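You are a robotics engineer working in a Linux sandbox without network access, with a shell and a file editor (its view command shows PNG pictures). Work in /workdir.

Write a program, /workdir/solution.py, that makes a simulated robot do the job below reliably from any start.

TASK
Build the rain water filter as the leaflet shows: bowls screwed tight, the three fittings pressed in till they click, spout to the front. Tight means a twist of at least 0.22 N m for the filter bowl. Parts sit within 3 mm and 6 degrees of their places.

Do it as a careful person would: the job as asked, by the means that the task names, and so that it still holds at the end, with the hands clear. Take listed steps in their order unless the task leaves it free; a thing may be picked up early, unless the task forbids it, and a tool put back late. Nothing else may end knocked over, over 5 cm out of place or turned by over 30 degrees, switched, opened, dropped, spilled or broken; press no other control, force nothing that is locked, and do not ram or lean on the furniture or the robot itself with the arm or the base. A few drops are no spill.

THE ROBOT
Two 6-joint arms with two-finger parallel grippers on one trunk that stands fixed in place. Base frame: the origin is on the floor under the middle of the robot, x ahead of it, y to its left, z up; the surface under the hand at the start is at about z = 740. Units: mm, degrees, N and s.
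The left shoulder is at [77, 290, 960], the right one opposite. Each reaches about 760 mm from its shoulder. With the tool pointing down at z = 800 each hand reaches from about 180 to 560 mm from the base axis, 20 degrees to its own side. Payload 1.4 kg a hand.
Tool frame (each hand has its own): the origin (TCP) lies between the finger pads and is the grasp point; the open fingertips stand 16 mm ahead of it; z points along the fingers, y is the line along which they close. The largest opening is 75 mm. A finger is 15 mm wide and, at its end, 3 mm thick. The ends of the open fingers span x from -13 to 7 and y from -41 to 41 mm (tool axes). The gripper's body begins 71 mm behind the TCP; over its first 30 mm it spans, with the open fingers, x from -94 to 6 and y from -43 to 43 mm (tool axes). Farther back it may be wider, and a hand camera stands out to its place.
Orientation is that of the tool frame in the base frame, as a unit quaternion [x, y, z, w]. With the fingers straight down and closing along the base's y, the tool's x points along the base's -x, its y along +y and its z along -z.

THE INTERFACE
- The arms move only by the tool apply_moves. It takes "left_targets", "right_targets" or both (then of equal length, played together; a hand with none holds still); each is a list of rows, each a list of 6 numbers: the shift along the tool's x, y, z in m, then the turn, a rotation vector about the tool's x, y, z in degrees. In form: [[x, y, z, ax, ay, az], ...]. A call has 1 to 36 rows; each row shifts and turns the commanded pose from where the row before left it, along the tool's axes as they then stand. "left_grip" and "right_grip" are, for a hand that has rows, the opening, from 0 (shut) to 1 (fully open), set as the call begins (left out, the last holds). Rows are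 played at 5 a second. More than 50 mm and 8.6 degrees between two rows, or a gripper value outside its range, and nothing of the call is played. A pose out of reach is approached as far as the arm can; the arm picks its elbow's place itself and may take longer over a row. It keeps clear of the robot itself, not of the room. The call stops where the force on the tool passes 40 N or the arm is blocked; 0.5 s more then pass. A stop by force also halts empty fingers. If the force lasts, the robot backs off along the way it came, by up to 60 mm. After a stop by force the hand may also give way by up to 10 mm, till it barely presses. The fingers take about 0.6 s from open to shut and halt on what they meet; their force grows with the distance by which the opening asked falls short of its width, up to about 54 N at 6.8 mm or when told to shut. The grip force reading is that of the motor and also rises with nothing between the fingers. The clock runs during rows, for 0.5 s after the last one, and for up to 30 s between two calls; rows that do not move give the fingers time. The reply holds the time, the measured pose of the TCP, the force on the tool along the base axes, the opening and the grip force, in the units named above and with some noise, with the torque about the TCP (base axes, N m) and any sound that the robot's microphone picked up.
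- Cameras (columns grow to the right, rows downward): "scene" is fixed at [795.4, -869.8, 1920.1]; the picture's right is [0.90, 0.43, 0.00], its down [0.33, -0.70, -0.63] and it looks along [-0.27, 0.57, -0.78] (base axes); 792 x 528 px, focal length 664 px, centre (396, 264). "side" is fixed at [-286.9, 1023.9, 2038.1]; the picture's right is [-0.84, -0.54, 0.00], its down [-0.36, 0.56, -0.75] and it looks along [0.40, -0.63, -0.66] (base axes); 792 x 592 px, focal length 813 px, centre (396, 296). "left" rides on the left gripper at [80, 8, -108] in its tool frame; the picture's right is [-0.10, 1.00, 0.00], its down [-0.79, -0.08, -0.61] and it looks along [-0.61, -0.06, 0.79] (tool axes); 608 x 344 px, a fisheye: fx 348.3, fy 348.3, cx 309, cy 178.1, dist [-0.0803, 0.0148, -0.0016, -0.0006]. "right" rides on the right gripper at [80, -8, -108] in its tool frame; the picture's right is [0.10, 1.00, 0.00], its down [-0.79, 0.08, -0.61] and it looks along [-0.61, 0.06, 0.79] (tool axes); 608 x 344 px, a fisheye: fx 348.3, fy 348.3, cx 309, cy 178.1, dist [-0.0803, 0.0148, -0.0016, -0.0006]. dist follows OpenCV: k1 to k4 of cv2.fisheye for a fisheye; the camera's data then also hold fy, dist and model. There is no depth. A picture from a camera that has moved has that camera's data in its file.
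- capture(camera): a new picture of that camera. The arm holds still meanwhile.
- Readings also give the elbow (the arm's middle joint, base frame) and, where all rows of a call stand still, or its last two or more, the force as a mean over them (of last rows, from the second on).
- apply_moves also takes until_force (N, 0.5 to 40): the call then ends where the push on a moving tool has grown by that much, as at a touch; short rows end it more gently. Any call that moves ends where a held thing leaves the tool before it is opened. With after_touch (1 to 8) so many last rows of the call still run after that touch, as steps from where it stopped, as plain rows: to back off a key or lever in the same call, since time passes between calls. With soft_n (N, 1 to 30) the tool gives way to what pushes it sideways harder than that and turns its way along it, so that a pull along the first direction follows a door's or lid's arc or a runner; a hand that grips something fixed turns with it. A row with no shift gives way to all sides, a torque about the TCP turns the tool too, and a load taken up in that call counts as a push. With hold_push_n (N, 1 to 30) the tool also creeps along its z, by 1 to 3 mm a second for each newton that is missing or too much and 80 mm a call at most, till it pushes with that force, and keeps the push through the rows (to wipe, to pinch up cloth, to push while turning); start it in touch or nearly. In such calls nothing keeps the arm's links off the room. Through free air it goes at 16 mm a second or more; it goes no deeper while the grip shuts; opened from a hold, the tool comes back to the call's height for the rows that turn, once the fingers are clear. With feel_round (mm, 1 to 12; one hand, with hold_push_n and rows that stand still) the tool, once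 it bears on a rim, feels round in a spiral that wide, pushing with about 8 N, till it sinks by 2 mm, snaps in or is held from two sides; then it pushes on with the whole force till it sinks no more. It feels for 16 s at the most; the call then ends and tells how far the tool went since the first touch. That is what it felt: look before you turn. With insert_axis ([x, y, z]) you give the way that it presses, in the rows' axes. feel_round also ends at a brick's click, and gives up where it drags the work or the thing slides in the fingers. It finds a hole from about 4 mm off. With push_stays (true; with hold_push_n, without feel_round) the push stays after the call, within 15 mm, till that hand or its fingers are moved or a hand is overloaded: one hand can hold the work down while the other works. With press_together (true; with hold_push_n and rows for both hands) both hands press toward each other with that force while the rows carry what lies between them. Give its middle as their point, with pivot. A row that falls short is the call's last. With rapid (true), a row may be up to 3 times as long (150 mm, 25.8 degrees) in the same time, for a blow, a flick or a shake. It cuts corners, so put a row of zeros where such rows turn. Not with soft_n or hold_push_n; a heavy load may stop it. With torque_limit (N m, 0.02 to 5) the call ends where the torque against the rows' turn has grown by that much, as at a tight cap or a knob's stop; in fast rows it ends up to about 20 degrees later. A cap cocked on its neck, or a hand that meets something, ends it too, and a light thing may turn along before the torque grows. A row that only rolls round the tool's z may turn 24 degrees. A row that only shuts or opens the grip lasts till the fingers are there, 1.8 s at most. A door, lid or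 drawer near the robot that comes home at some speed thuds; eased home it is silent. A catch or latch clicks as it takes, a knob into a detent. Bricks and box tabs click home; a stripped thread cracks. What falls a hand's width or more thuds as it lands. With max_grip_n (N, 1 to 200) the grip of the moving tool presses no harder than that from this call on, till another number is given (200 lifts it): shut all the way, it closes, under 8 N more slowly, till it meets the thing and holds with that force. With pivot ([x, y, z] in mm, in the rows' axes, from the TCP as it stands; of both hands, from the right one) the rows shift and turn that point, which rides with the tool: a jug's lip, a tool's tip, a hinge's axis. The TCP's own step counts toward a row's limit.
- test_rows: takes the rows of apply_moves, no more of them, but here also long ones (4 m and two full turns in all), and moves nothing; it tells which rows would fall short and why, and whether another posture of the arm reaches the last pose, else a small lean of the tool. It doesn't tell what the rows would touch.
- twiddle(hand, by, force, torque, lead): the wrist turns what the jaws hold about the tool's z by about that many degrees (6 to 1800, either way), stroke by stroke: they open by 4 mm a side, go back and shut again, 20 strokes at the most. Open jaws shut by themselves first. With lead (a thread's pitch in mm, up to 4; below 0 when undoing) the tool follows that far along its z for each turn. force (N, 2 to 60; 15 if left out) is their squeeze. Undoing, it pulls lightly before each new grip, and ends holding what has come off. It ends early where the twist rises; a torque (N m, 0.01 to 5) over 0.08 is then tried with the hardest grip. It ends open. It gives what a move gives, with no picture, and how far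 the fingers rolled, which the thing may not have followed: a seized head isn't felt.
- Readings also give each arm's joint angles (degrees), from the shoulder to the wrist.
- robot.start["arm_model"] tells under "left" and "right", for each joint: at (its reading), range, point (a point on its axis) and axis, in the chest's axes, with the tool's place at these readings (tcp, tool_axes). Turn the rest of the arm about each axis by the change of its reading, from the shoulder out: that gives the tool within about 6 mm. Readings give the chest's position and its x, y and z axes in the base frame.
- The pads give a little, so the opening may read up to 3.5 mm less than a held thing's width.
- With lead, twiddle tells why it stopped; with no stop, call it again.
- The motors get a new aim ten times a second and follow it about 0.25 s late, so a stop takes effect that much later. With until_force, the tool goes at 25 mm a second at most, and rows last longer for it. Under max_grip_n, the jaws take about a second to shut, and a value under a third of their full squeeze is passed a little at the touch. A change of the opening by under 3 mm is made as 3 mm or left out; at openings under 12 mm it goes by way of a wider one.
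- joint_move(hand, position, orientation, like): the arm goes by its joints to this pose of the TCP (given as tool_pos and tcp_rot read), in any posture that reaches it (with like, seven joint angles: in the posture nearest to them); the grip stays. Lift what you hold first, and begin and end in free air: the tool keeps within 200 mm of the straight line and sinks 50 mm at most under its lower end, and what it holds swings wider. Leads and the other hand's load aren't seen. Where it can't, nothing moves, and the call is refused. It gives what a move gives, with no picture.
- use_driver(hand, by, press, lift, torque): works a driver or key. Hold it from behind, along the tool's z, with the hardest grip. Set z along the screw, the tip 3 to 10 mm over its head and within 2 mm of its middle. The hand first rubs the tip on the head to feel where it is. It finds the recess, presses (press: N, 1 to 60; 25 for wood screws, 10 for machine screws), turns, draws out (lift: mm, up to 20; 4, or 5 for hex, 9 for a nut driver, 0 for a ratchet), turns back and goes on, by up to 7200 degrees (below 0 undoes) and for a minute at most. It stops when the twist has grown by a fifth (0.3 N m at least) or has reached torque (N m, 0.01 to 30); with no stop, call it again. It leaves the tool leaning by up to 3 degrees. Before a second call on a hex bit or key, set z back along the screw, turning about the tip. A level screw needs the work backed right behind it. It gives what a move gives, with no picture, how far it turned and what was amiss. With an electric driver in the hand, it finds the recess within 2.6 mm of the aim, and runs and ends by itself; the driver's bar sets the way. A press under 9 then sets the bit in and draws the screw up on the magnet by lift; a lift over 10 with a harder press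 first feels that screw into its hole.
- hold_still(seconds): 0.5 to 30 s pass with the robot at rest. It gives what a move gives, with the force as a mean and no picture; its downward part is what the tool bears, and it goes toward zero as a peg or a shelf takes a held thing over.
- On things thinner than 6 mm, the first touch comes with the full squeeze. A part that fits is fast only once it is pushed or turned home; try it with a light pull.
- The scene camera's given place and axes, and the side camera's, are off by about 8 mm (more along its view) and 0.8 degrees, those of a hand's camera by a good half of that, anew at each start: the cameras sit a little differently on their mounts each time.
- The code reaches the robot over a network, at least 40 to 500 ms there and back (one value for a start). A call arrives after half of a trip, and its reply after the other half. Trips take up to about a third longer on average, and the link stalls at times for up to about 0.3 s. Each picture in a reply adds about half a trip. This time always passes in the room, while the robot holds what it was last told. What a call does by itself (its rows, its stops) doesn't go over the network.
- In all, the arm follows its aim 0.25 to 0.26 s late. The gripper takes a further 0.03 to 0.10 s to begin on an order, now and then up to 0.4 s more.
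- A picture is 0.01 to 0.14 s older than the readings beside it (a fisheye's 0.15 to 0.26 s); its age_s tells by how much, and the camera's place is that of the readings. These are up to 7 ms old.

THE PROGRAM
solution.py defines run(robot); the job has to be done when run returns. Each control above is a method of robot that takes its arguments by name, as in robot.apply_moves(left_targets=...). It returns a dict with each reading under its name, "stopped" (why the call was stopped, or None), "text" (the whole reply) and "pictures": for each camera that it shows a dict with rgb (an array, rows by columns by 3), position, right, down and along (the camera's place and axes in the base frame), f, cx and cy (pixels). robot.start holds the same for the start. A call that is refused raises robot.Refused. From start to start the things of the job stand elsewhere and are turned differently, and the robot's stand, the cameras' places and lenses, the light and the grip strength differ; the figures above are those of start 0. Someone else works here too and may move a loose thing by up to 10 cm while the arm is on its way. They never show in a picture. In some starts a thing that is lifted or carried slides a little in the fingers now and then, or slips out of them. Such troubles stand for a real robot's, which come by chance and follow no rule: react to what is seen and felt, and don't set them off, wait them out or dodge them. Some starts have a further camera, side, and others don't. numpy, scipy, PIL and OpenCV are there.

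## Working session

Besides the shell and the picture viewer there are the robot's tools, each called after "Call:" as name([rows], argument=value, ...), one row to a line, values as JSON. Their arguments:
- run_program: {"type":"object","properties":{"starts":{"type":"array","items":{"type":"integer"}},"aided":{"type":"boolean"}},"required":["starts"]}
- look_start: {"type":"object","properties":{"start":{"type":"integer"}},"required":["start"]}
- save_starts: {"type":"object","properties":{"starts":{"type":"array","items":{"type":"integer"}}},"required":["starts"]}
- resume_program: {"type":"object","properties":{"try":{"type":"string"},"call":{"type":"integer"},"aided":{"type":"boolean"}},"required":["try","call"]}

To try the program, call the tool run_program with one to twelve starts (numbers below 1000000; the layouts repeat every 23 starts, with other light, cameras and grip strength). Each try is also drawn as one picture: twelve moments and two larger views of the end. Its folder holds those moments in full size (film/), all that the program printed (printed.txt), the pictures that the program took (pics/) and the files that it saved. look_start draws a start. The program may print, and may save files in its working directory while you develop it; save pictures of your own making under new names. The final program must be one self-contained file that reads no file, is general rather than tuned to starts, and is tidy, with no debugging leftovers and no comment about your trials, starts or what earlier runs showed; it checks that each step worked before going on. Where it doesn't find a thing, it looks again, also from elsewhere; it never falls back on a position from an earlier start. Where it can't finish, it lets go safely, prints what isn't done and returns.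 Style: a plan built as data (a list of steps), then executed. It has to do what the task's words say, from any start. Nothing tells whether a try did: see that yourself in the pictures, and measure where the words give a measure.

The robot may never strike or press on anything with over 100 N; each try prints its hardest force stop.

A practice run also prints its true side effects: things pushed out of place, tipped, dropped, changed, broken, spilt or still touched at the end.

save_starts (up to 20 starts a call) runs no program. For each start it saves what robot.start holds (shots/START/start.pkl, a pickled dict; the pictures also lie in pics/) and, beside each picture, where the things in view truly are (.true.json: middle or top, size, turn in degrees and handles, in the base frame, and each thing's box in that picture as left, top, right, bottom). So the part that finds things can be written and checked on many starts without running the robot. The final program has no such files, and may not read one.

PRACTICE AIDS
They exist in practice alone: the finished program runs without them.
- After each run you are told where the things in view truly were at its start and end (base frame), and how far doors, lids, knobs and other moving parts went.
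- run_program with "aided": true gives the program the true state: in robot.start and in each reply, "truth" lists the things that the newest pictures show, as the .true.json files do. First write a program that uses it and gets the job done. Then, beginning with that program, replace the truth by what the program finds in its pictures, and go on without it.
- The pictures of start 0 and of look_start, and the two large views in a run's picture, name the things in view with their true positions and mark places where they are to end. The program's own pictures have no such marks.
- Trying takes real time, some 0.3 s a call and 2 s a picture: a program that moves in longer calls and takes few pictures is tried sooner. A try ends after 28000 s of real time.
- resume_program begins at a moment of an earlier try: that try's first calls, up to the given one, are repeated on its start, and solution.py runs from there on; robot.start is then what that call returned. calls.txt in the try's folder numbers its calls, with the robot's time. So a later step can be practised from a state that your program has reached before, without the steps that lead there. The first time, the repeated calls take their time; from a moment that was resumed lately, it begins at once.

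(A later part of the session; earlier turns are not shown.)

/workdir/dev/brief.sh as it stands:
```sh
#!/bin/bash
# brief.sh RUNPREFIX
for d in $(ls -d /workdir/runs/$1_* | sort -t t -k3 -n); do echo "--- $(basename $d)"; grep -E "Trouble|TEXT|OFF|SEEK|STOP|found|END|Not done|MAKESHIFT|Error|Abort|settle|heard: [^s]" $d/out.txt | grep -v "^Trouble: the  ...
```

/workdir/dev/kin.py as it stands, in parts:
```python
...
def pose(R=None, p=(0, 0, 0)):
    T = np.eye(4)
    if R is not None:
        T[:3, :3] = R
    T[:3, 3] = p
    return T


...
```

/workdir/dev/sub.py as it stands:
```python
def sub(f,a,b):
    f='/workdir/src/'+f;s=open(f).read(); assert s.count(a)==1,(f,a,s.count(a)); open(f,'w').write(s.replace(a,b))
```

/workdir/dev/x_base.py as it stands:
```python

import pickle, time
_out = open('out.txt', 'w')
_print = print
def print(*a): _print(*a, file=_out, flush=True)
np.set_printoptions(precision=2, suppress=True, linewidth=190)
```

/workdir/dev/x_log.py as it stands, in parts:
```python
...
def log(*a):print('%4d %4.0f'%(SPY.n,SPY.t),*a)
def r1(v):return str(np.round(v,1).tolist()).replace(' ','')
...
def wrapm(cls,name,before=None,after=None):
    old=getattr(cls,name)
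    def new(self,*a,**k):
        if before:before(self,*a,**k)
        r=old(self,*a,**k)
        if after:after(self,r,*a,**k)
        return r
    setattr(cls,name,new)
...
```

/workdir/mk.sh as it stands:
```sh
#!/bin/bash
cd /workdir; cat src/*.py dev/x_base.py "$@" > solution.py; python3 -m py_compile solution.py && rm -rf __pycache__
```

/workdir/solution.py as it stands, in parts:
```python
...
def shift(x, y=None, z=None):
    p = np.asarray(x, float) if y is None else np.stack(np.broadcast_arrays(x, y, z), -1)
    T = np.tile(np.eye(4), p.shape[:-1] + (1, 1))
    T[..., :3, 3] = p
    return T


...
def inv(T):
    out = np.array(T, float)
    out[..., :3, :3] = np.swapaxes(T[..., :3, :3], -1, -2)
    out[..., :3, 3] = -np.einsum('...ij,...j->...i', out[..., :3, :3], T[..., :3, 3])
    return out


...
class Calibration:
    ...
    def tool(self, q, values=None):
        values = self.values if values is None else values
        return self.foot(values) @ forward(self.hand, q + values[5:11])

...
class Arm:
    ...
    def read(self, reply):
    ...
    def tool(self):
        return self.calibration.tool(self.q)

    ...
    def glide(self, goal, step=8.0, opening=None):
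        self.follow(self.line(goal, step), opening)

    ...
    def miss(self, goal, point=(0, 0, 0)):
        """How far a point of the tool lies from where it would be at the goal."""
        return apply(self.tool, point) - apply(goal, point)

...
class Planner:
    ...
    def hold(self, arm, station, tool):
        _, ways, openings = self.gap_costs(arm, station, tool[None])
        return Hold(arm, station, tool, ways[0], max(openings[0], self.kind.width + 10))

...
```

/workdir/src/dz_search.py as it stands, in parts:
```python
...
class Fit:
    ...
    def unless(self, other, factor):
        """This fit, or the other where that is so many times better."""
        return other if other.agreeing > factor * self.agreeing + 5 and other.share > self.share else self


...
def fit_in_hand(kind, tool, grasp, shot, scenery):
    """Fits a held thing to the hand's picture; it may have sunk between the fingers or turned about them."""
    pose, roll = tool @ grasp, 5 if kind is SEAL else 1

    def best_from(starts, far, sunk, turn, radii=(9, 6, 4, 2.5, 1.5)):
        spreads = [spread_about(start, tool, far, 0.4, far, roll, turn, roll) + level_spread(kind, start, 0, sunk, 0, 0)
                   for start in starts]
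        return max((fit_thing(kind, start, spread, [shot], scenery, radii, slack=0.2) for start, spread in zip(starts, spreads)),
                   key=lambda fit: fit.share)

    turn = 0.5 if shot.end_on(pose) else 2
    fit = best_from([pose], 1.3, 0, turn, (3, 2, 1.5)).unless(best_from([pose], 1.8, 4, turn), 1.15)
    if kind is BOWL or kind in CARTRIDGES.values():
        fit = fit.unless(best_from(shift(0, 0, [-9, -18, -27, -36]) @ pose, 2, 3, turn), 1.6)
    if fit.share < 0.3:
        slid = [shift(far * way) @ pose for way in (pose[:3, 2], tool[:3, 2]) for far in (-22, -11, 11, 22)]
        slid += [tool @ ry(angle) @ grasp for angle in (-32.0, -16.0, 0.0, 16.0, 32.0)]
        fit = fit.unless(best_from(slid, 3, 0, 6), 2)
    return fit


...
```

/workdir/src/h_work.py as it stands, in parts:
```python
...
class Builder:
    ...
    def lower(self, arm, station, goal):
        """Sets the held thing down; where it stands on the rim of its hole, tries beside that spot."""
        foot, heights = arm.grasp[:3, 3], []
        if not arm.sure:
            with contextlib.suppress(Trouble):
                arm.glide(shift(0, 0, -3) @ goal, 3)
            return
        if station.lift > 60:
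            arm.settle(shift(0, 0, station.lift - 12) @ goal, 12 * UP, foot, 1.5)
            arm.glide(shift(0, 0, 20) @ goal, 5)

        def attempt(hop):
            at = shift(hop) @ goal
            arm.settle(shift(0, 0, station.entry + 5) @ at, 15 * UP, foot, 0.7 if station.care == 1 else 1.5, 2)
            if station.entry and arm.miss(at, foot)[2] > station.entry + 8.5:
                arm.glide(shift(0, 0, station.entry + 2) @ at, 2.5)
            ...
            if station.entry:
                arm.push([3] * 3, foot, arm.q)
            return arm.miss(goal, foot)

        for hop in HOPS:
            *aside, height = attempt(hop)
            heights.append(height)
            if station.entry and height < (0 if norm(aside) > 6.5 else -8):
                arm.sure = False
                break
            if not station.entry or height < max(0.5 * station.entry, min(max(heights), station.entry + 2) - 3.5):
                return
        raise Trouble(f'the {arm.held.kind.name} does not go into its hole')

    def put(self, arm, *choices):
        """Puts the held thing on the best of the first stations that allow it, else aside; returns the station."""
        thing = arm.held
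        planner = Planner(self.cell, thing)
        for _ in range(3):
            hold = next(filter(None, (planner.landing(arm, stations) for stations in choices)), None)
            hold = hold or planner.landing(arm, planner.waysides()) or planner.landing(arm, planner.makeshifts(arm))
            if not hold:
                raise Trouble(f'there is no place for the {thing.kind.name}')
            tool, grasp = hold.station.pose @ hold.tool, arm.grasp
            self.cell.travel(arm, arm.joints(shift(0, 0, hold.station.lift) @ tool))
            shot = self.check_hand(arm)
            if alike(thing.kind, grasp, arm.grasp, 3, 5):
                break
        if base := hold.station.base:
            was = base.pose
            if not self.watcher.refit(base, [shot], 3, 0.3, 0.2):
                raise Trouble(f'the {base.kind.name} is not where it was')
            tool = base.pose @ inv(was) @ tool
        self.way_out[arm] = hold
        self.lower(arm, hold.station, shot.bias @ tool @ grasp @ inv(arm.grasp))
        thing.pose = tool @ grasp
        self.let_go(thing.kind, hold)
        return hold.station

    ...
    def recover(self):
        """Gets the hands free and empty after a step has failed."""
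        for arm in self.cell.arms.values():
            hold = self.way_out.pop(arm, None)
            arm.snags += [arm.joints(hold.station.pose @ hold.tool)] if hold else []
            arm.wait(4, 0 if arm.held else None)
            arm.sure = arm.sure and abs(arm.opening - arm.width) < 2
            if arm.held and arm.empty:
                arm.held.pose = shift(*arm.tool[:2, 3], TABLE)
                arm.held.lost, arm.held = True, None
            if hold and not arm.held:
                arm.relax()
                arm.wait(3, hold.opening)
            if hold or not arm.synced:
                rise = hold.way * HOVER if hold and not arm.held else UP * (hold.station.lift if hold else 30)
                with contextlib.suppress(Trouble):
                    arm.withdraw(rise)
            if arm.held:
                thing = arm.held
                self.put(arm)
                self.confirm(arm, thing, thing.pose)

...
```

View /workdir/v/a.png

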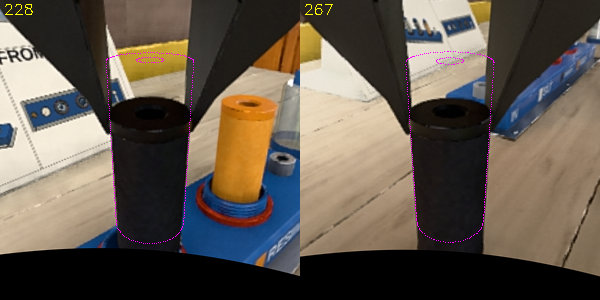

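```bash
cd /workdir; python3 - <<'E'
exec(open('/workdir/dev/sub.py').read())
sub('dz_search.py',"""        fit = fit.unless(best_from(shift(0, 0, [-9, -18, -27, -36]) @ pose, 2, 3, turn), 1.6)
""","""        lower = best_from(shift(0, 0, [-9, -18, -27, -36]) @ pose, 2, 3, turn)
        fit = lower if lower.share > fit.share + 0.1 else fit
""")
sub('h_work.py',"""        if not arm.sure:
            with contextlib.suppress(Trouble):
                arm.glide(shift(0, 0, -3) @ goal, 3)
            return
        if station.lift""","""        if station.lift""")
sub('h_work.py',"""                arm.sure = False
                break
""","""                break
""")
sub('h_work.py',"""    def put(self, arm""","""    def feel_down(self, arm, goal):
        \"\"\"Lowers a thing whose place in the hand is in doubt, step by step, till the table bears it.\"\"\"
        with contextlib.suppress(Trouble):
            for height in range(30, -13, -6):
                arm.glide(shift(0, 0, height) @ goal, 3)
                if arm.miss(goal)[2] > height + 6:
                    break

    def put(self, arm""")
sub('h_work.py',"""        self.lower(arm, hold.station, shot.bias @ tool @ grasp @ inv(arm.grasp))
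""","""        goal = shot.bias @ tool @ grasp @ inv(arm.grasp)
        if arm.sure:
            self.lower(arm, hold.station, goal)
        else:
            self.feel_down(arm, goal)
""")
sub('h_work.py',"arm.sure = arm.sure and abs(arm.opening - arm.width) < 2","arm.sure = arm.sure and not hold and abs(arm.opening - arm.width) < 2")
E
cat >> dev/x_log.py <<'E'
wrapm(Builder,'feel_down',None,lambda b,r,a,g:log('   FELT',r1(a.miss(g)),'F',r1(a.force)))
E
cat > /tmp/nodetect.py <<'E'
_fih=fit_in_hand
def fit_in_hand(kind,tool,grasp,shot,scenery):
    f=_fih(kind,tool,grasp,shot,scenery);log('  fih',r1(f.pose[:3,3]-(tool@grasp)[:3,3]));f.pose=tool@grasp;return f
E
./resume.sh 042_start71 211 /tmp/nodetect.py; sed -i "s/^def run(robot):\n    global/&/" solution.py; cat >> solution.py <<'E'
_mp=make_plan
def make_plan(c,l):return _mp(c,l)[:3]
E
```

```text
(no output)
```

Call:
resume_program(try="runs/042_start71", call=211, aided=true)

```text
start 71: the program ran to its end; ended at 736 s after 166 calls; force stops 0; side effects: none; picture: runs/043_start71/film.png
truly, at the start (base frame, mm): rubber seal middle [288.0, 83.0, 759.0], turned -69.0 degrees; pleated cartridge middle [257.0, 271.0, 781.0], turned -137.0 degrees; rubber seal middle [320.0, -1.0, 759.0], turned -69.0 degrees; carbon cartridge middle [362.0, 410.0, 781.0], turned 48.0 degrees; rubber seal middle [353.0, -85.0, 759.0], turned -69.0 degrees; resin cartridge middle [554.0, 236.0, 781.0], turned 150.0 degrees; filter bowl middle [527.0, -386.0, 789.0], turned -117.0 degrees; filter bowl middle [481.0, -516.0, 789.0], turned -51.0 degrees; filter bowl middle [365.0, -418.0, 789.0], turned -78.0 degrees; hose tail middle [567.0, -117.0, 750.0], turned -56.0 degrees; pressure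 gauge middle [605.0, -211.0, 760.0], turned 176.0 degrees; outlet spout middle [262.0, -349.0, 748.0], turned 57.0 degrees; seal rest middle [320.0, -1.0, 748.0], turned -69.0 degrees; fittings holder middle [320.0, -260.0, 751.0], turned -90.0 degrees
truly, at the end (base frame, mm): rubber seal middle [490.0, -5.0, 775.0], turned -12.0 degrees; pleated cartridge middle [490.0, -6.0, 813.0], turned -82.0 degrees; rubber seal middle [490.0, -100.0, 775.0], turned -117.0 degrees; carbon cartridge middle [490.0, -100.0, 813.0], turned 45.0 degrees; rubber seal middle [490.0, -195.0, 775.0], turned -82.0 degrees; resin cartridge middle [490.0, -195.0, 813.0], turned 95.0 degrees; filter bowl middle [527.0, -386.0, 789.0], turned -117.0 degrees; filter bowl middle [481.0, -516.0, 789.0], turned -51.0 degrees; filter bowl middle [365.0, -418.0, 789.0], turned -78.0 degrees; hose tail middle [360.0, -566.0, 750.0], turned 120.0 degrees; pressure gauge middle [605.0, -211.0, 760.0], turned 176.0 degrees; outlet spout middle [262.0, -349.0, 748.0], turned 57.0 degrees; fittings holder middle [320.0, -260.0, 751.0], turned -90.0 degrees
```

```bash
cd /workdir; cut -c1-190 runs/043_start71/out.txt | head -50
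```

```text
 212  447 == place carbon cartridge -10.0 cpu0
 212  447  take carbon cartridge l q[-32,21,126,25,55,-73] tilt37 roll0 o58
 217  460   aim at[362,411,781] tilt0 | true-est[-0.3,-0.9,-0.3] tilt0 175/217
 227  475   gripped 35.0 miss [-0.2,0.4,-1.5] 
 230  484   fih [3.1,-2.4,-21.4]
 230  484   inhand [-0.0] [-0.0,0.0,-0.0] 84/116 64/116 o33.8 at[479,-100,854] tilt1 | true-est[0.8,-0.1,-20.9] tilt3 bias [1.0,-0.2,1.1]
 230  484   lower l q[43,54,64,26,93,7] tilt37 roll0 o58 to [490.0,-100.0,772.8]
 247  510    push 3 [2.7,-12.2,53.1] F [-1.1,1.7,10.1]
 268  542    push 3 [3.7,-10.8,53.0] F [4.1,-4.4,9.6]
 277  553    OFF l aim [42.7,53.4,58.8,33.2,90.5,5.3] d [-0.3,1.7,-4.5,5.5,-1.6,-0.2] F [-3.2,1.3,-1.9] 2
 278  554    OFF l aim [42.3,53.4,55.3,37.9,90.5,5.3] d [-0.3,1.7,-5.3,7.0,-0.9,0.0] F [-5.1,3.8,-3.9] 2
 287  568    settle [[2.8,-1.3,1.7],[2.7,-1.4,1.4],[2.6,-1.4,1.2],[2.5,-1.3,2.8],[2.5,-1.4,1.5],[2.6,-1.4,1.8]] F [1.3,-0.3,2.7]
 289  573    push 3 [2.6,-12.2,53.2] F [4.5,-3.1,10.3]
Trouble: something is in the way of the left arm.
 295  581  recover
 299  592   fih [-2.6,0.3,-21.6]
 299  592   inhand [0.0] [-0.0,0.0,-0.0] 95/118 72/116 o33.8 at[453,232,816] tilt1 | true-est[-2.7,-0.8,-21.9] tilt3 bias [0.8,1.3,0.1]
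 303  600    FELT [6.3,0.3,22.1] F [-0.4,-0.0,10.2]
 308  607   confirm at[465,231,781] tilt0 | true-est[1.2,-0.9,-0.5] tilt0 43/61
 309  609 == place carbon cartridge -10.0 cpu3
 309  609  take carbon cartridge l q[9,24,125,-5,90,1] tilt37 roll0 o58
 314  619   aim at[467,231,781] tilt0 | true-est[-0.7,-0.7,-0.4] tilt0 179/216
 323  632   gripped 34.2 miss [0.3,0.3,-0.9] 
 326  641   fih [-0.7,1.4,-0.6]
 326  641   inhand [0.0] [-0.0,0.0,-0.0] 59/115 58/115 o33.8 at[481,-99,848] tilt2 | true-est[0.0,2.1,-1.8] tilt2 bias [-0.2,-0.3,0.5]
 326  641   lower l q[40,55,61,29,77,-14] tilt37 roll0 o58 to [490.0,-100.0,772.8]
 337  658    push 3 [-0.7,-10.7,32.8] F [3.8,-2.9,8.5]
 337  658    down [-0.5,-0.2,-0.5] F [3.8,-2.9,8.5]
 342  665   confirm at[490,-100,813] tilt0 | true-est[0.0,0.2,-0.4] tilt0 78/107
 342  665 == place pleated cartridge 85.0 cpu5
 342  665  take pleated cartridge l q[1,1,146,35,68,-91] tilt22 roll0 o58
 347  679   aim at[254,271,780] tilt0 | true-est[3.5,0.4,0.5] tilt0 191/238
 354  690   gripped 33.8 miss [-0.8,-0.6,0.1] 
 357  700   fih [-0.4,0.2,-0.5]
 357  700   inhand [-0.0] [-0.0,0.0,-0.0] 48/126 44/123 o33.8 at[480,-7,853] tilt1 | true-est[-0.6,0.6,-0.2] tilt1 bias [0.0,-0.1,0.1]
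 357  700   lower l q[35,53,60,46,88,-1] tilt22 roll0 o58 to [490.0,-5.0,772.8]
 369  718    settle [[-3.8,0.3,-0.2],[-3.8,-1.7,-0.5],[-0.3,1.6,-2.2],[-3.7,3.8,-0.1],[-1.1,0.9,-2.1]] F [1.4,-0.1,3.0]
 371  722    push 3 [-1.8,85.0,34.3] F [7.9,-4.2,9.7]
 371  722    down [-1.8,0.0,1.4] F [7.9,-4.2,9.7]
 376  729   confirm at[490,-5,814] tilt0 | true-est[0.2,-1.1,-1.2] tilt0 91/107
The filter is built.
 377  736 END pics 13 cpu7
```

```bash
cd /workdir; ./mk.sh dev/x_log.py; cat > dev/verdict.py <<'E'
import sys,glob,re
for d in sorted(glob.glob('/workdir/runs/%s_*'%sys.argv[1]),key=lambda d:int(d.split('start')[-1])):
    t=open(d+'/out.txt').read();print(d[-8:],'turned',re.findall(r'turned (-?\d+)',t),'snaps',t.count('heard: snap'),'built' if 'is built' in t else 'NOT')
E
python3 dev/verdict.py 042
```

```text
_start69 turned ['-1119', '-1114', '-39'] snaps 3 built
_start70 turned ['-1113', '-1114', '-1116'] snaps 3 built
_start71 turned [] snaps 0 NOT
_start72 turned ['-1141', '-1113', '-1116'] snaps 3 built
_start73 turned ['-1111', '-1113', '-1114'] snaps 3 built
_start74 turned ['-1116', '-1113', '-1114'] snaps 3 built
_start75 turned ['-1104', '-1113', '-1114'] snaps 3 built
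_start76 turned ['-1113', '-1114', '-1116'] snaps 3 built
```

Call:
run_program(starts=[77,78,79,80,86,87,88,89], aided=true)

```text
start 77: the program ran to its end; ended at 1758 s after 798 calls; force stops 0; side effects: none; picture: runs/044_start77/film.png
truly, at the start (base frame, mm): rubber seal middle [320.0, 222.0, 759.0], turned -82.0 degrees; pleated cartridge middle [427.0, 255.0, 781.0], turned 169.0 degrees; rubber seal middle [333.0, 133.0, 759.0], turned -82.0 degrees; carbon cartridge middle [496.0, 363.0, 781.0], turned 34.0 degrees; rubber seal middle [347.0, 44.0, 759.0], turned -82.0 degrees; resin cartridge middle [555.0, 263.0, 781.0], turned 17.0 degrees; filter bowl middle [600.0, -338.0, 789.0], turned -80.0 degrees; filter bowl middle [637.0, -439.0, 768.0], turned 168.0 degrees; filter bowl middle [465.0, -327.0, 789.0], turned -79.0 degrees; hose tail middle [427.0, 83.0, 750.0], turned 24.0 degrees; pressure gauge middle [607.0, -233.0, 760.0], turned -47.0 degrees; outlet spout middle [393.0, -408.0, 748.0], turned 163.0 degrees; seal rest middle [333.0, 133.0, 748.0], turned -82.0 degrees; fittings holder middle [370.0, -210.0, 751.0], turned -90.0 degrees
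truly, at the end (base frame, mm): rubber seal middle [540.0, 45.0, 775.0], turned 115.0 degrees; pleated cartridge middle [539.0, 45.0, 813.0], turned 146.0 degrees; rubber seal middle [540.0, -50.0, 775.0], turned -93.0 degrees; carbon cartridge middle [540.0, -50.0, 813.0], turned -5.0 degrees; rubber seal middle [540.0, -145.0, 775.0], turned -101.0 degrees; resin cartridge middle [540.0, -145.0, 813.0], turned 9.0 degrees; filter bowl middle [540.0, -50.0, 827.0], turned -89.0 degrees; filter bowl middle [540.0, -145.0, 827.0], turned -96.0 degrees; filter bowl middle [540.0, 45.0, 827.0], turned -91.0 degrees; hose tail middle [540.0, 157.0, 798.0], turned 157.0 degrees; pressure gauge middle [540.0, 110.0, 794.0], turned -122.0 degrees; outlet spout middle [519.0, -218.0, 800.0], turned -89.0 degrees; fittings holder middle [370.0, -210.0, 751.0], turned -90.0 degrees; seal rest middle [339.0, 133.0, 748.0], turned -82.0 degrees

start 78: the program ran to its end; ended at 1869 s after 823 calls; force stops 0; side effects: none; picture: runs/044_start78/film.png
truly, at the start (base frame, mm): rubber seal middle [349.0, 260.0, 759.0], turned -76.0 degrees; pleated cartridge middle [629.0, 204.0, 781.0], turned -161.0 degrees; rubber seal middle [370.0, 173.0, 759.0], turned -76.0 degrees; carbon cartridge middle [395.0, 371.0, 781.0], turned -39.0 degrees; rubber seal middle [392.0, 85.0, 759.0], turned -76.0 degrees; resin cartridge middle [547.0, 248.0, 781.0], turned 117.0 degrees; filter bowl middle [635.0, -348.0, 789.0], turned -108.0 degrees; filter bowl middle [550.0, -492.0, 768.0], turned 92.0 degrees; filter bowl middle [461.0, -358.0, 768.0], turned 19.0 degrees; hose tail middle [435.0, -141.0, 750.0], turned -5.0 degrees; pressure gauge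 middle [636.0, 2.0, 760.0], turned 97.0 degrees; outlet spout middle [377.0, -227.0, 748.0], turned -21.0 degrees; fittings holder middle [359.0, -132.0, 751.0], turned -57.0 degrees; seal rest middle [370.0, 173.0, 748.0], turned -76.0 degrees
truly, at the end (base frame, mm): rubber seal middle [540.0, 45.0, 775.0], turned 126.0 degrees; pleated cartridge middle [540.0, 45.0, 813.0], turned -172.0 degrees; rubber seal middle [540.0, -50.0, 775.0], turned -109.0 degrees; carbon cartridge middle [540.0, -51.0, 813.0], turned -23.0 degrees; rubber seal middle [540.0, -145.0, 775.0], turned -111.0 degrees; resin cartridge middle [540.0, -145.0, 813.0], turned 81.0 degrees; filter bowl middle [540.0, 45.0, 827.0], turned -117.0 degrees; filter bowl middle [540.0, -50.0, 827.0], turned 168.0 degrees; filter bowl middle [540.0, -145.0, 827.0], turned 168.0 degrees; hose tail middle [540.0, 157.0, 798.0], turned 15.0 degrees; pressure gauge middle [540.0, 110.0, 794.0], turned 33.0 degrees; outlet spout middle [519.0, -219.0, 800.0], turned -89.0 degrees; seal rest middle [371.0, 174.0, 748.0], turned -76.0 degrees; fittings holder middle [361.0, -132.0, 751.0], turned -57.0 degrees

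start 79: the program ran to its end; ended at 1904 s after 774 calls; force stops 0; side effects: none; picture: runs/044_start79/film.png
truly, at the start (base frame, mm): rubber seal middle [324.0, 44.0, 759.0], turned -72.0 degrees; pleated cartridge middle [415.0, 252.0, 781.0], turned 2.0 degrees; rubber seal middle [352.0, -42.0, 759.0], turned -72.0 degrees; carbon cartridge middle [588.0, 147.0, 781.0], turned 14.0 degrees; rubber seal middle [375.0, -127.0, 759.0], turned -73.0 degrees; resin cartridge middle [498.0, 183.0, 781.0], turned 99.0 degrees; filter bowl middle [648.0, -452.0, 789.0], turned -110.0 degrees; filter bowl middle [418.0, -594.0, 768.0], turned 74.0 degrees; filter bowl middle [478.0, -488.0, 768.0], turned 1.0 degrees; hose tail middle [429.0, -231.0, 750.0], turned 11.0 degrees; pressure gauge middle [429.0, -130.0, 765.0], turned -9.0 degrees; outlet spout middle [314.0, -452.0, 748.0], turned 70.0 degrees; seal rest middle [352.0, -42.0, 748.0], turned -72.0 degrees; fittings holder middle [370.0, -360.0, 751.0], turned -90.0 degrees
truly, at the end (base frame, mm): rubber seal middle [540.0, -105.0, 775.0], turned 37.0 degrees; pleated cartridge middle [540.0, -105.0, 813.0], turned -82.0 degrees; rubber seal middle [539.0, -200.0, 775.0], turned 23.0 degrees; carbon cartridge middle [540.0, -200.0, 813.0], turned -21.0 degrees; rubber seal middle [539.0, -296.0, 775.0], turned -112.0 degrees; resin cartridge middle [539.0, -295.0, 813.0], turned 54.0 degrees; filter bowl middle [540.0, -105.0, 827.0], turned -116.0 degrees; filter bowl middle [540.0, -200.0, 827.0], turned -109.0 degrees; filter bowl middle [540.0, -295.0, 827.0], turned 162.0 degrees; hose tail middle [540.0, 7.0, 798.0], turned -108.0 degrees; pressure gauge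 middle [540.0, -40.0, 794.0], turned -55.0 degrees; outlet spout middle [537.0, -350.0, 790.0], turned 81.0 degrees; fittings holder middle [370.0, -360.0, 751.0], turned -90.0 degrees

start 80: the program ran to its end; ended at 2071 s after 861 calls; force stops 0; side effects: none; picture: runs/044_start80/film.png
truly, at the start (base frame, mm): rubber seal middle [367.0, 146.0, 759.0], turned -92.0 degrees; pleated cartridge middle [676.0, -75.0, 781.0], turned 164.0 degrees; rubber seal middle [363.0, 56.0, 759.0], turned -92.0 degrees; carbon cartridge middle [532.0, 248.0, 781.0], turned -25.0 degrees; rubber seal middle [360.0, -34.0, 759.0], turned -92.0 degrees; resin cartridge middle [664.0, 205.0, 781.0], turned 124.0 degrees; filter bowl middle [689.0, -369.0, 789.0], turned -93.0 degrees; filter bowl middle [487.0, -499.0, 789.0], turned -67.0 degrees; filter bowl middle [464.0, -349.0, 789.0], turned -69.0 degrees; hose tail middle [393.0, -146.0, 750.0], turned -103.0 degrees; pressure gauge middle [478.0, -121.0, 760.0], turned -107.0 degrees; outlet spout middle [356.0, -307.0, 764.0], turned 59.0 degrees; fittings holder middle [365.0, -231.0, 751.0], turned -80.0 degrees; seal rest middle [363.0, 56.0, 748.0], turned -92.0 degrees
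truly, at the end (base frame, mm): rubber seal middle [589.0, -6.0, 775.0], turned -74.0 degrees; pleated cartridge middle [589.0, -5.0, 813.0], turned 172.0 degrees; rubber seal middle [590.0, -100.0, 775.0], turned -99.0 degrees; carbon cartridge middle [590.0, -100.0, 813.0], turned -68.0 degrees; rubber seal middle [589.0, -195.0, 775.0], turned 46.0 degrees; resin cartridge middle [589.0, -195.0, 813.0], turned 66.0 degrees; filter bowl middle [590.0, -195.0, 827.0], turned -109.0 degrees; filter bowl middle [590.0, -5.0, 827.0], turned -82.0 degrees; filter bowl middle [590.0, -100.0, 827.0], turned -75.0 degrees; hose tail middle [590.0, 107.0, 798.0], turned -140.0 degrees; pressure gauge middle [590.0, 60.0, 794.0], turned -120.0 degrees; outlet spout middle [569.0, -268.0, 800.0], turned -91.0 degrees; fittings holder middle [365.0, -232.0, 751.0], turned -80.0 degrees

start 86: the program ran to its end; ended at 1807 s after 801 calls; force stops 0; side effects: none; picture: runs/044_start86/film.png
truly, at the start (base frame, mm): rubber seal middle [335.0, 202.0, 759.0], turned -81.0 degrees; pleated cartridge middle [661.0, 193.0, 781.0], turned 86.0 degrees; rubber seal middle [348.0, 113.0, 759.0], turned -81.0 degrees; carbon cartridge middle [394.0, 397.0, 781.0], turned -59.0 degrees; rubber seal middle [361.0, 24.0, 759.0], turned -81.0 degrees; resin cartridge middle [640.0, 5.0, 781.0], turned 120.0 degrees; filter bowl middle [623.0, -364.0, 768.0], turned 141.0 degrees; filter bowl middle [608.0, -464.0, 789.0], turned -93.0 degrees; filter bowl middle [496.0, -349.0, 789.0], turned -79.0 degrees; hose tail middle [421.0, -479.0, 750.0], turned 79.0 degrees; pressure gauge middle [427.0, -47.0, 760.0], turned -103.0 degrees; outlet spout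 middle [443.0, -269.0, 748.0], turned 129.0 degrees; seal rest middle [348.0, 113.0, 748.0], turned -81.0 degrees; fittings holder middle [370.0, -210.0, 751.0], turned -90.0 degrees
truly, at the end (base frame, mm): rubber seal middle [539.0, 45.0, 775.0], turned -5.0 degrees; pleated cartridge middle [540.0, 45.0, 813.0], turned 74.0 degrees; rubber seal middle [540.0, -146.0, 775.0], turned -111.0 degrees; carbon cartridge middle [540.0, -50.0, 813.0], turned -175.0 degrees; rubber seal middle [540.0, -50.0, 775.0], turned -61.0 degrees; resin cartridge middle [540.0, -146.0, 813.0], turned 110.0 degrees; filter bowl middle [540.0, -145.0, 827.0], turned -99.0 degrees; filter bowl middle [540.0, -50.0, 827.0], turned -98.0 degrees; filter bowl middle [540.0, 45.0, 827.0], turned -92.0 degrees; hose tail middle [540.0, 157.0, 798.0], turned -164.0 degrees; pressure gauge middle [540.0, 110.0, 794.0], turned -21.0 degrees; outlet spout middle [519.0, -218.0, 800.0], turned -89.0 degrees; fittings holder middle [370.0, -210.0, 751.0], turned -90.0 degrees; seal rest middle [347.0, 110.0, 748.0], turned -82.0 degrees

start 87: the program ran to its end; ended at 1757 s after 806 calls; force stops 0; side effects: none; picture: runs/044_start87/film.png
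truly, at the start (base frame, mm): rubber seal middle [420.0, 208.0, 759.0], turned -87.0 degrees; pleated cartridge middle [693.0, 340.0, 781.0], turned 172.0 degrees; rubber seal middle [425.0, 118.0, 759.0], turned -87.0 degrees; carbon cartridge middle [456.0, 302.0, 781.0], turned 130.0 degrees; rubber seal middle [430.0, 28.0, 759.0], turned -87.0 degrees; resin cartridge middle [345.0, 114.0, 781.0], turned 12.0 degrees; filter bowl middle [724.0, -279.0, 768.0], turned -122.0 degrees; filter bowl middle [554.0, -376.0, 789.0], turned -54.0 degrees; filter bowl middle [472.0, -280.0, 789.0], turned -97.0 degrees; hose tail middle [328.0, -105.0, 750.0], turned -84.0 degrees; pressure gauge middle [388.0, -485.0, 760.0], turned -137.0 degrees; outlet spout middle [312.0, -216.0, 748.0], turned 80.0 degrees; fittings holder middle [370.0, -160.0, 751.0], turned -90.0 degrees; seal rest middle [425.0, 118.0, 748.0], turned -87.0 degrees
truly, at the end (base frame, mm): rubber seal middle [540.0, 95.0, 775.0], turned 1.0 degrees; pleated cartridge middle [539.0, 95.0, 813.0], turned 142.0 degrees; rubber seal middle [540.0, 0.0, 775.0], turned -91.0 degrees; carbon cartridge middle [540.0, 0.0, 813.0], turned 85.0 degrees; rubber seal middle [540.0, -95.0, 775.0], turned -112.0 degrees; resin cartridge middle [540.0, -95.0, 813.0], turned -15.0 degrees; filter bowl middle [540.0, -95.0, 827.0], turned -126.0 degrees; filter bowl middle [540.0, 95.0, 827.0], turned -71.0 degrees; filter bowl middle [540.0, 0.0, 827.0], turned -105.0 degrees; hose tail middle [540.0, 207.0, 798.0], turned 133.0 degrees; pressure gauge middle [540.0, 160.0, 794.0], turned -150.0 degrees; outlet spout middle [519.0, -168.0, 800.0], turned -89.0 degrees; fittings holder middle [364.0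, -163.0, 751.0], turned -90.0 degrees

start 88: the program ran to its end; ended at 2131 s after 839 calls; force stops 0; side effects: none; picture: runs/044_start88/film.png
truly, at the start (base frame, mm): rubber seal middle [299.0, 40.0, 759.0], turned -86.0 degrees; pleated cartridge middle [329.0, 244.0, 781.0], turned 171.0 degrees; rubber seal middle [305.0, -50.0, 759.0], turned -86.0 degrees; carbon cartridge middle [435.0, 183.0, 781.0], turned -6.0 degrees; rubber seal middle [312.0, -140.0, 759.0], turned -86.0 degrees; resin cartridge middle [531.0, 137.0, 781.0], turned 171.0 degrees; filter bowl middle [610.0, -424.0, 789.0], turned -74.0 degrees; filter bowl middle [463.0, -563.0, 768.0], turned 155.0 degrees; filter bowl middle [421.0, -436.0, 768.0], turned 83.0 degrees; hose tail middle [592.0, -116.0, 750.0], turned -108.0 degrees; pressure gauge middle [367.0, -287.0, 760.0], turned -50.0 degrees; outlet spout middle [244.0, -435.0, 748.0], turned -108.0 degrees; fittings holder middle [320.0, -310.0, 751.0], turned -90.0 degrees; seal rest middle [305.0, -50.0, 748.0], turned -86.0 degrees; leaflet middle [743.0, -128.0, 873.0], turned -92.0 degrees
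truly, at the end (base frame, mm): rubber seal middle [490.0, -56.0, 775.0], turned 44.0 degrees; pleated cartridge middle [490.0, -55.0, 813.0], turned -154.0 degrees; rubber seal middle [490.0, -245.0, 775.0], turned 8.0 degrees; carbon cartridge middle [489.0, -150.0, 813.0], turned -40.0 degrees; rubber seal middle [489.0, -151.0, 775.0], turned 27.0 degrees; resin cartridge middle [490.0, -246.0, 813.0], turned 163.0 degrees; filter bowl middle [490.0, -55.0, 827.0], turned -92.0 degrees; filter bowl middle [490.0, -245.0, 827.0], turned 171.0 degrees; filter bowl middle [490.0, -150.0, 827.0], turned -79.0 degrees; hose tail middle [490.0, 57.0, 798.0], turned -126.0 degrees; pressure gauge middle [490.0, 10.0, 794.0], turned 22.0 degrees; outlet spout middle [469.0, -319.0, 800.0], turned -89.0 degrees; fittings holder middle [320.0, -310.0, 751.0], turned -90.0 degrees

start 89: the program ran to its end; ended at 2049 s after 855 calls; force stops 0; side effects: none; picture: runs/044_start89/film.png
truly, at the start (base frame, mm): rubber seal middle [283.0, 223.0, 759.0], turned -95.0 degrees; pleated cartridge middle [391.0, 273.0, 781.0], turned -79.0 degrees; rubber seal middle [275.0, 133.0, 759.0], turned -95.0 degrees; carbon cartridge middle [386.0, 339.0, 781.0], turned -142.0 degrees; rubber seal middle [267.0, 43.0, 759.0], turned -95.0 degrees; resin cartridge middle [368.0, 462.0, 781.0], turned -100.0 degrees; filter bowl middle [584.0, -276.0, 768.0], turned -88.0 degrees; filter bowl middle [602.0, -405.0, 789.0], turned -54.0 degrees; filter bowl middle [496.0, -340.0, 789.0], turned -73.0 degrees; hose tail middle [380.0, 222.0, 750.0], turned 69.0 degrees; pressure gauge middle [254.0, -364.0, 760.0], turned -156.0 degrees; outlet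 spout middle [267.0, -244.0, 748.0], turned -71.0 degrees; seal rest middle [275.0, 133.0, 748.0], turned -95.0 degrees; fittings holder middle [320.0, -160.0, 751.0], turned -90.0 degrees
truly, at the end (base frame, mm): rubber seal middle [490.0, 95.0, 775.0], turned -5.0 degrees; pleated cartridge middle [489.0, 95.0, 813.0], turned -102.0 degrees; rubber seal middle [490.0, 0.0, 775.0], turned -167.0 degrees; carbon cartridge middle [490.0, 0.0, 813.0], turned -134.0 degrees; rubber seal middle [489.0, -95.0, 775.0], turned -172.0 degrees; resin cartridge middle [490.0, -96.0, 813.0], turned 150.0 degrees; filter bowl middle [490.0, -95.0, 827.0], turned -113.0 degrees; filter bowl middle [490.0, 0.0, 827.0], turned -67.0 degrees; filter bowl middle [490.0, 95.0, 827.0], turned -87.0 degrees; hose tail middle [490.0, 207.0, 798.0], turned 47.0 degrees; pressure gauge middle [490.0, 160.0, 794.0], turned -156.0 degrees; outlet spout middle [469.0, -169.0, 800.0], turned -87.0 degrees; fittings holder middle [320.0, -160.0, 751.0], turned -90.0 degrees; seal rest middle [275.0, 132.0, 748.0], turned -95.0 degrees
```

```bash
cd /workdir; dev/brief.sh 044 30 | grep -v -E " settle |SEEK bowl at\[[0-9,-]*83[0-9]\]|found at\[[0-9,-]*,8[23][0-9]\]"; python3 dev/verdict.py 044
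```

```text
--- 044_start77
 798 1758 END pics 84 cpu98
--- 044_start78
Trouble: something is in the way of the right arm.
 623 1421    OFF r aim [19.1,54.4,60.7,52.9,98.2,32.1] d [1.3,1.8,0.3,7.8,-3.5,0.9] F [-3.8,-5.9,-0.0] 8
 624 1423 STOP stopped in row 2 (right hand): the held thing left the tool
 823 1869 END pics 101 cpu118
--- 044_start79
 466 1131    OFF r aim [14.8,51.4,58.5,60.6,82.3,-70.7] d [0.4,-1.5,-1.7,-0.7,0.5,5.6] F [1.3,-2.3,-1.8] 3
 622 1513    OFF r aim [3.5,47.9,65.0,60.7,82.3,-82.1] d [0.3,-1.3,-1.8,0.9,0.5,5.0] F [-3.5,-2.1,-6.2] 3
 764 1856  MAKESHIFT
Trouble: there is no place for the spout.
 766 1866  MAKESHIFT
Trouble: there is no place for the spout.
 768 1874  MAKESHIFT
Trouble: there is no place for the spout.
 770 1882  MAKESHIFT
Trouble: there is no place for the spout.
Not done: the spout pressed in.
 774 1904 END pics 80 cpu127
--- 044_start80
Trouble: something is in the way of the right arm.
 720 1715  SEEK spout at[337,-316,764] tilt9 yaw2 | true-est[19.0,8.5,-0.2] tilt9 yaw59 113/178
 726 1735   found at[355,-303,764] tilt13 yaw54 | true-est[1.6,-0.7,-0.3] tilt13 yaw54 144/268
Trouble: the fingers have not got the spout.
 748 1787  SEEK spout at[354,-303,765] tilt13 yaw53 | true-est[3.3,-1.1,-1.0] tilt13 yaw54 134/191
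 755 1809   found at[315,-298,748] tilt90 yaw53 | true-est[2.1,-0.1,-0.3] tilt90 yaw141 63/296
 861 2070 END pics 100 cpu125
--- 044_start86
 801 1807 END pics 92 cpu108
--- 044_start87
 806 1756 END pics 85 cpu102
--- 044_start88
Trouble: the bowl is not where it was.
 350  869  SEEK bowl at[421,-438,769] tilt91 | true-est[56.6,-48.4,0.5] tilt91 4/388
 361  905   found at[480,-487,769] tilt91 | true-est[-1.7,0.7,-0.3] tilt91 223/334
 382  964  SEEK bowl at[466,-566,768] tilt91 | true-est[-20.0,-40.4,0.6] tilt91 127/202
 389  987   found at[447,-608,770] tilt91 | true-est[-1.4,2.4,-0.6] tilt91 10/422
 504 1280    OFF r aim [23.2,43.0,73.5,53.6,84.6,-60.7] d [0.3,-1.3,-1.6,-0.9,-0.5,5.0] F [-4.4,-4.7,-3.9] 3
 636 1604    OFF r aim [11.3,37.6,83.1,51.0,85.6,-71.2] d [0.3,-1.3,-1.6,-0.9,1.2,6.2] F [-3.0,-3.1,-3.8] 3
 786 1988  SEEK spout at[472,-308,802] tilt0 yaw-120 | true-est[0.5,-18.1,-13.9] tilt90 yaw-152 34/169
 792 2002   found at[476,-326,786] tilt90 yaw-61 | true-est[-3.3,0.3,2.1] tilt90 yaw-152 73/235
 839 2131 END pics 110 cpu149
--- 044_start89
 612 1480 STOP stopped in row 22 (left hand): the held thing left the tool
 615 1484  SEEK hose tail at[485,211,764] tilt0 | true-est[-105.3,11.3,-13.9] tilt90 132/146
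 625 1514   found at[467,316,751] tilt90 | true-est[-0.2,-1.5,-0.6] tilt90 109/136
Trouble: the fingers have not got the gauge.
 719 1725  SEEK gauge at[254,-367,760] tilt0 | true-est[0.2,2.8,0.4] tilt0 56/86
 726 1746   found at[257,-372,758] tilt90 | true-est[0.4,1.8,-0.5] tilt90 6/66
 855 2049 END pics 102 cpu133
_start77 turned ['-1103', '-1111', '-1113'] snaps 3 built
_start78 turned ['-1113', '-1083', '-31'] snaps 3 built
_start79 turned ['-1114', '-1146', '-1116'] snaps 2 NOT
_start80 turned ['-1103', '-1105', '-1111'] snaps 3 built
_start86 turned ['-1114', '-1111', '-1113'] snaps 3 built
_start87 turned ['-1114', '-1104', '-1113'] snaps 3 built
_start88 turned ['-1114', '-1114', '-1116'] snaps 3 built
_start89 turned ['-1114', '-1105', '-1114'] snaps 3 built
```

```bash
cd /workdir; ls; ls runs | tail -20; wc -l src/*.py; cat mk.sh; cat dev/st.py
```

```text
dev
mk.sh
pics
resume.sh
runs
shots
solution.py
src
src_ctx7
src_ctx8
start0
v
039_start67
040_start67
041_start67
042_start69
042_start70
042_start71
042_start72
042_start73
042_start74
042_start75
042_start76
043_start71
044_start77
044_start78
044_start79
044_start80
044_start86
044_start87
044_start88
044_start89
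   177 src/a_geometry.py
   157 src/b_shapes.py
   140 src/c_things.py
   347 src/d_vision.py
   184 src/dz_search.py
   188 src/e_arm.py
   270 src/f_cell.py
   229 src/g_plan.py
   588 src/h_work.py
  2280 total
#!/bin/bash
cd /workdir; cat src/*.py dev/x_base.py "$@" > solution.py; python3 -m py_compile solution.py && rm -rf __pycache__
exec(open('/workdir/dev/world.py').read())
ALL={k.name:k for k,_ in INVENTORY}
def from_state(run,n):
    st=pickle.load(open(f'/workdir/runs/{run}/state_{n}.pkl','rb'))
    c=world(0);c.manifold=Thing(MANIFOLD,st['M']);c.things=[Thing(ALL[n],*x) for n,*x in st['things']]
    for h,d in st['arms'].items():
        a=c.arms[h];k=a.calibration;k.values,k.spread,k.sightings,k.finger_sightings=d.pop('cal');a.__dict__.update(d)
    b=Builder.__new__(Builder);b.cell=c;return b
```

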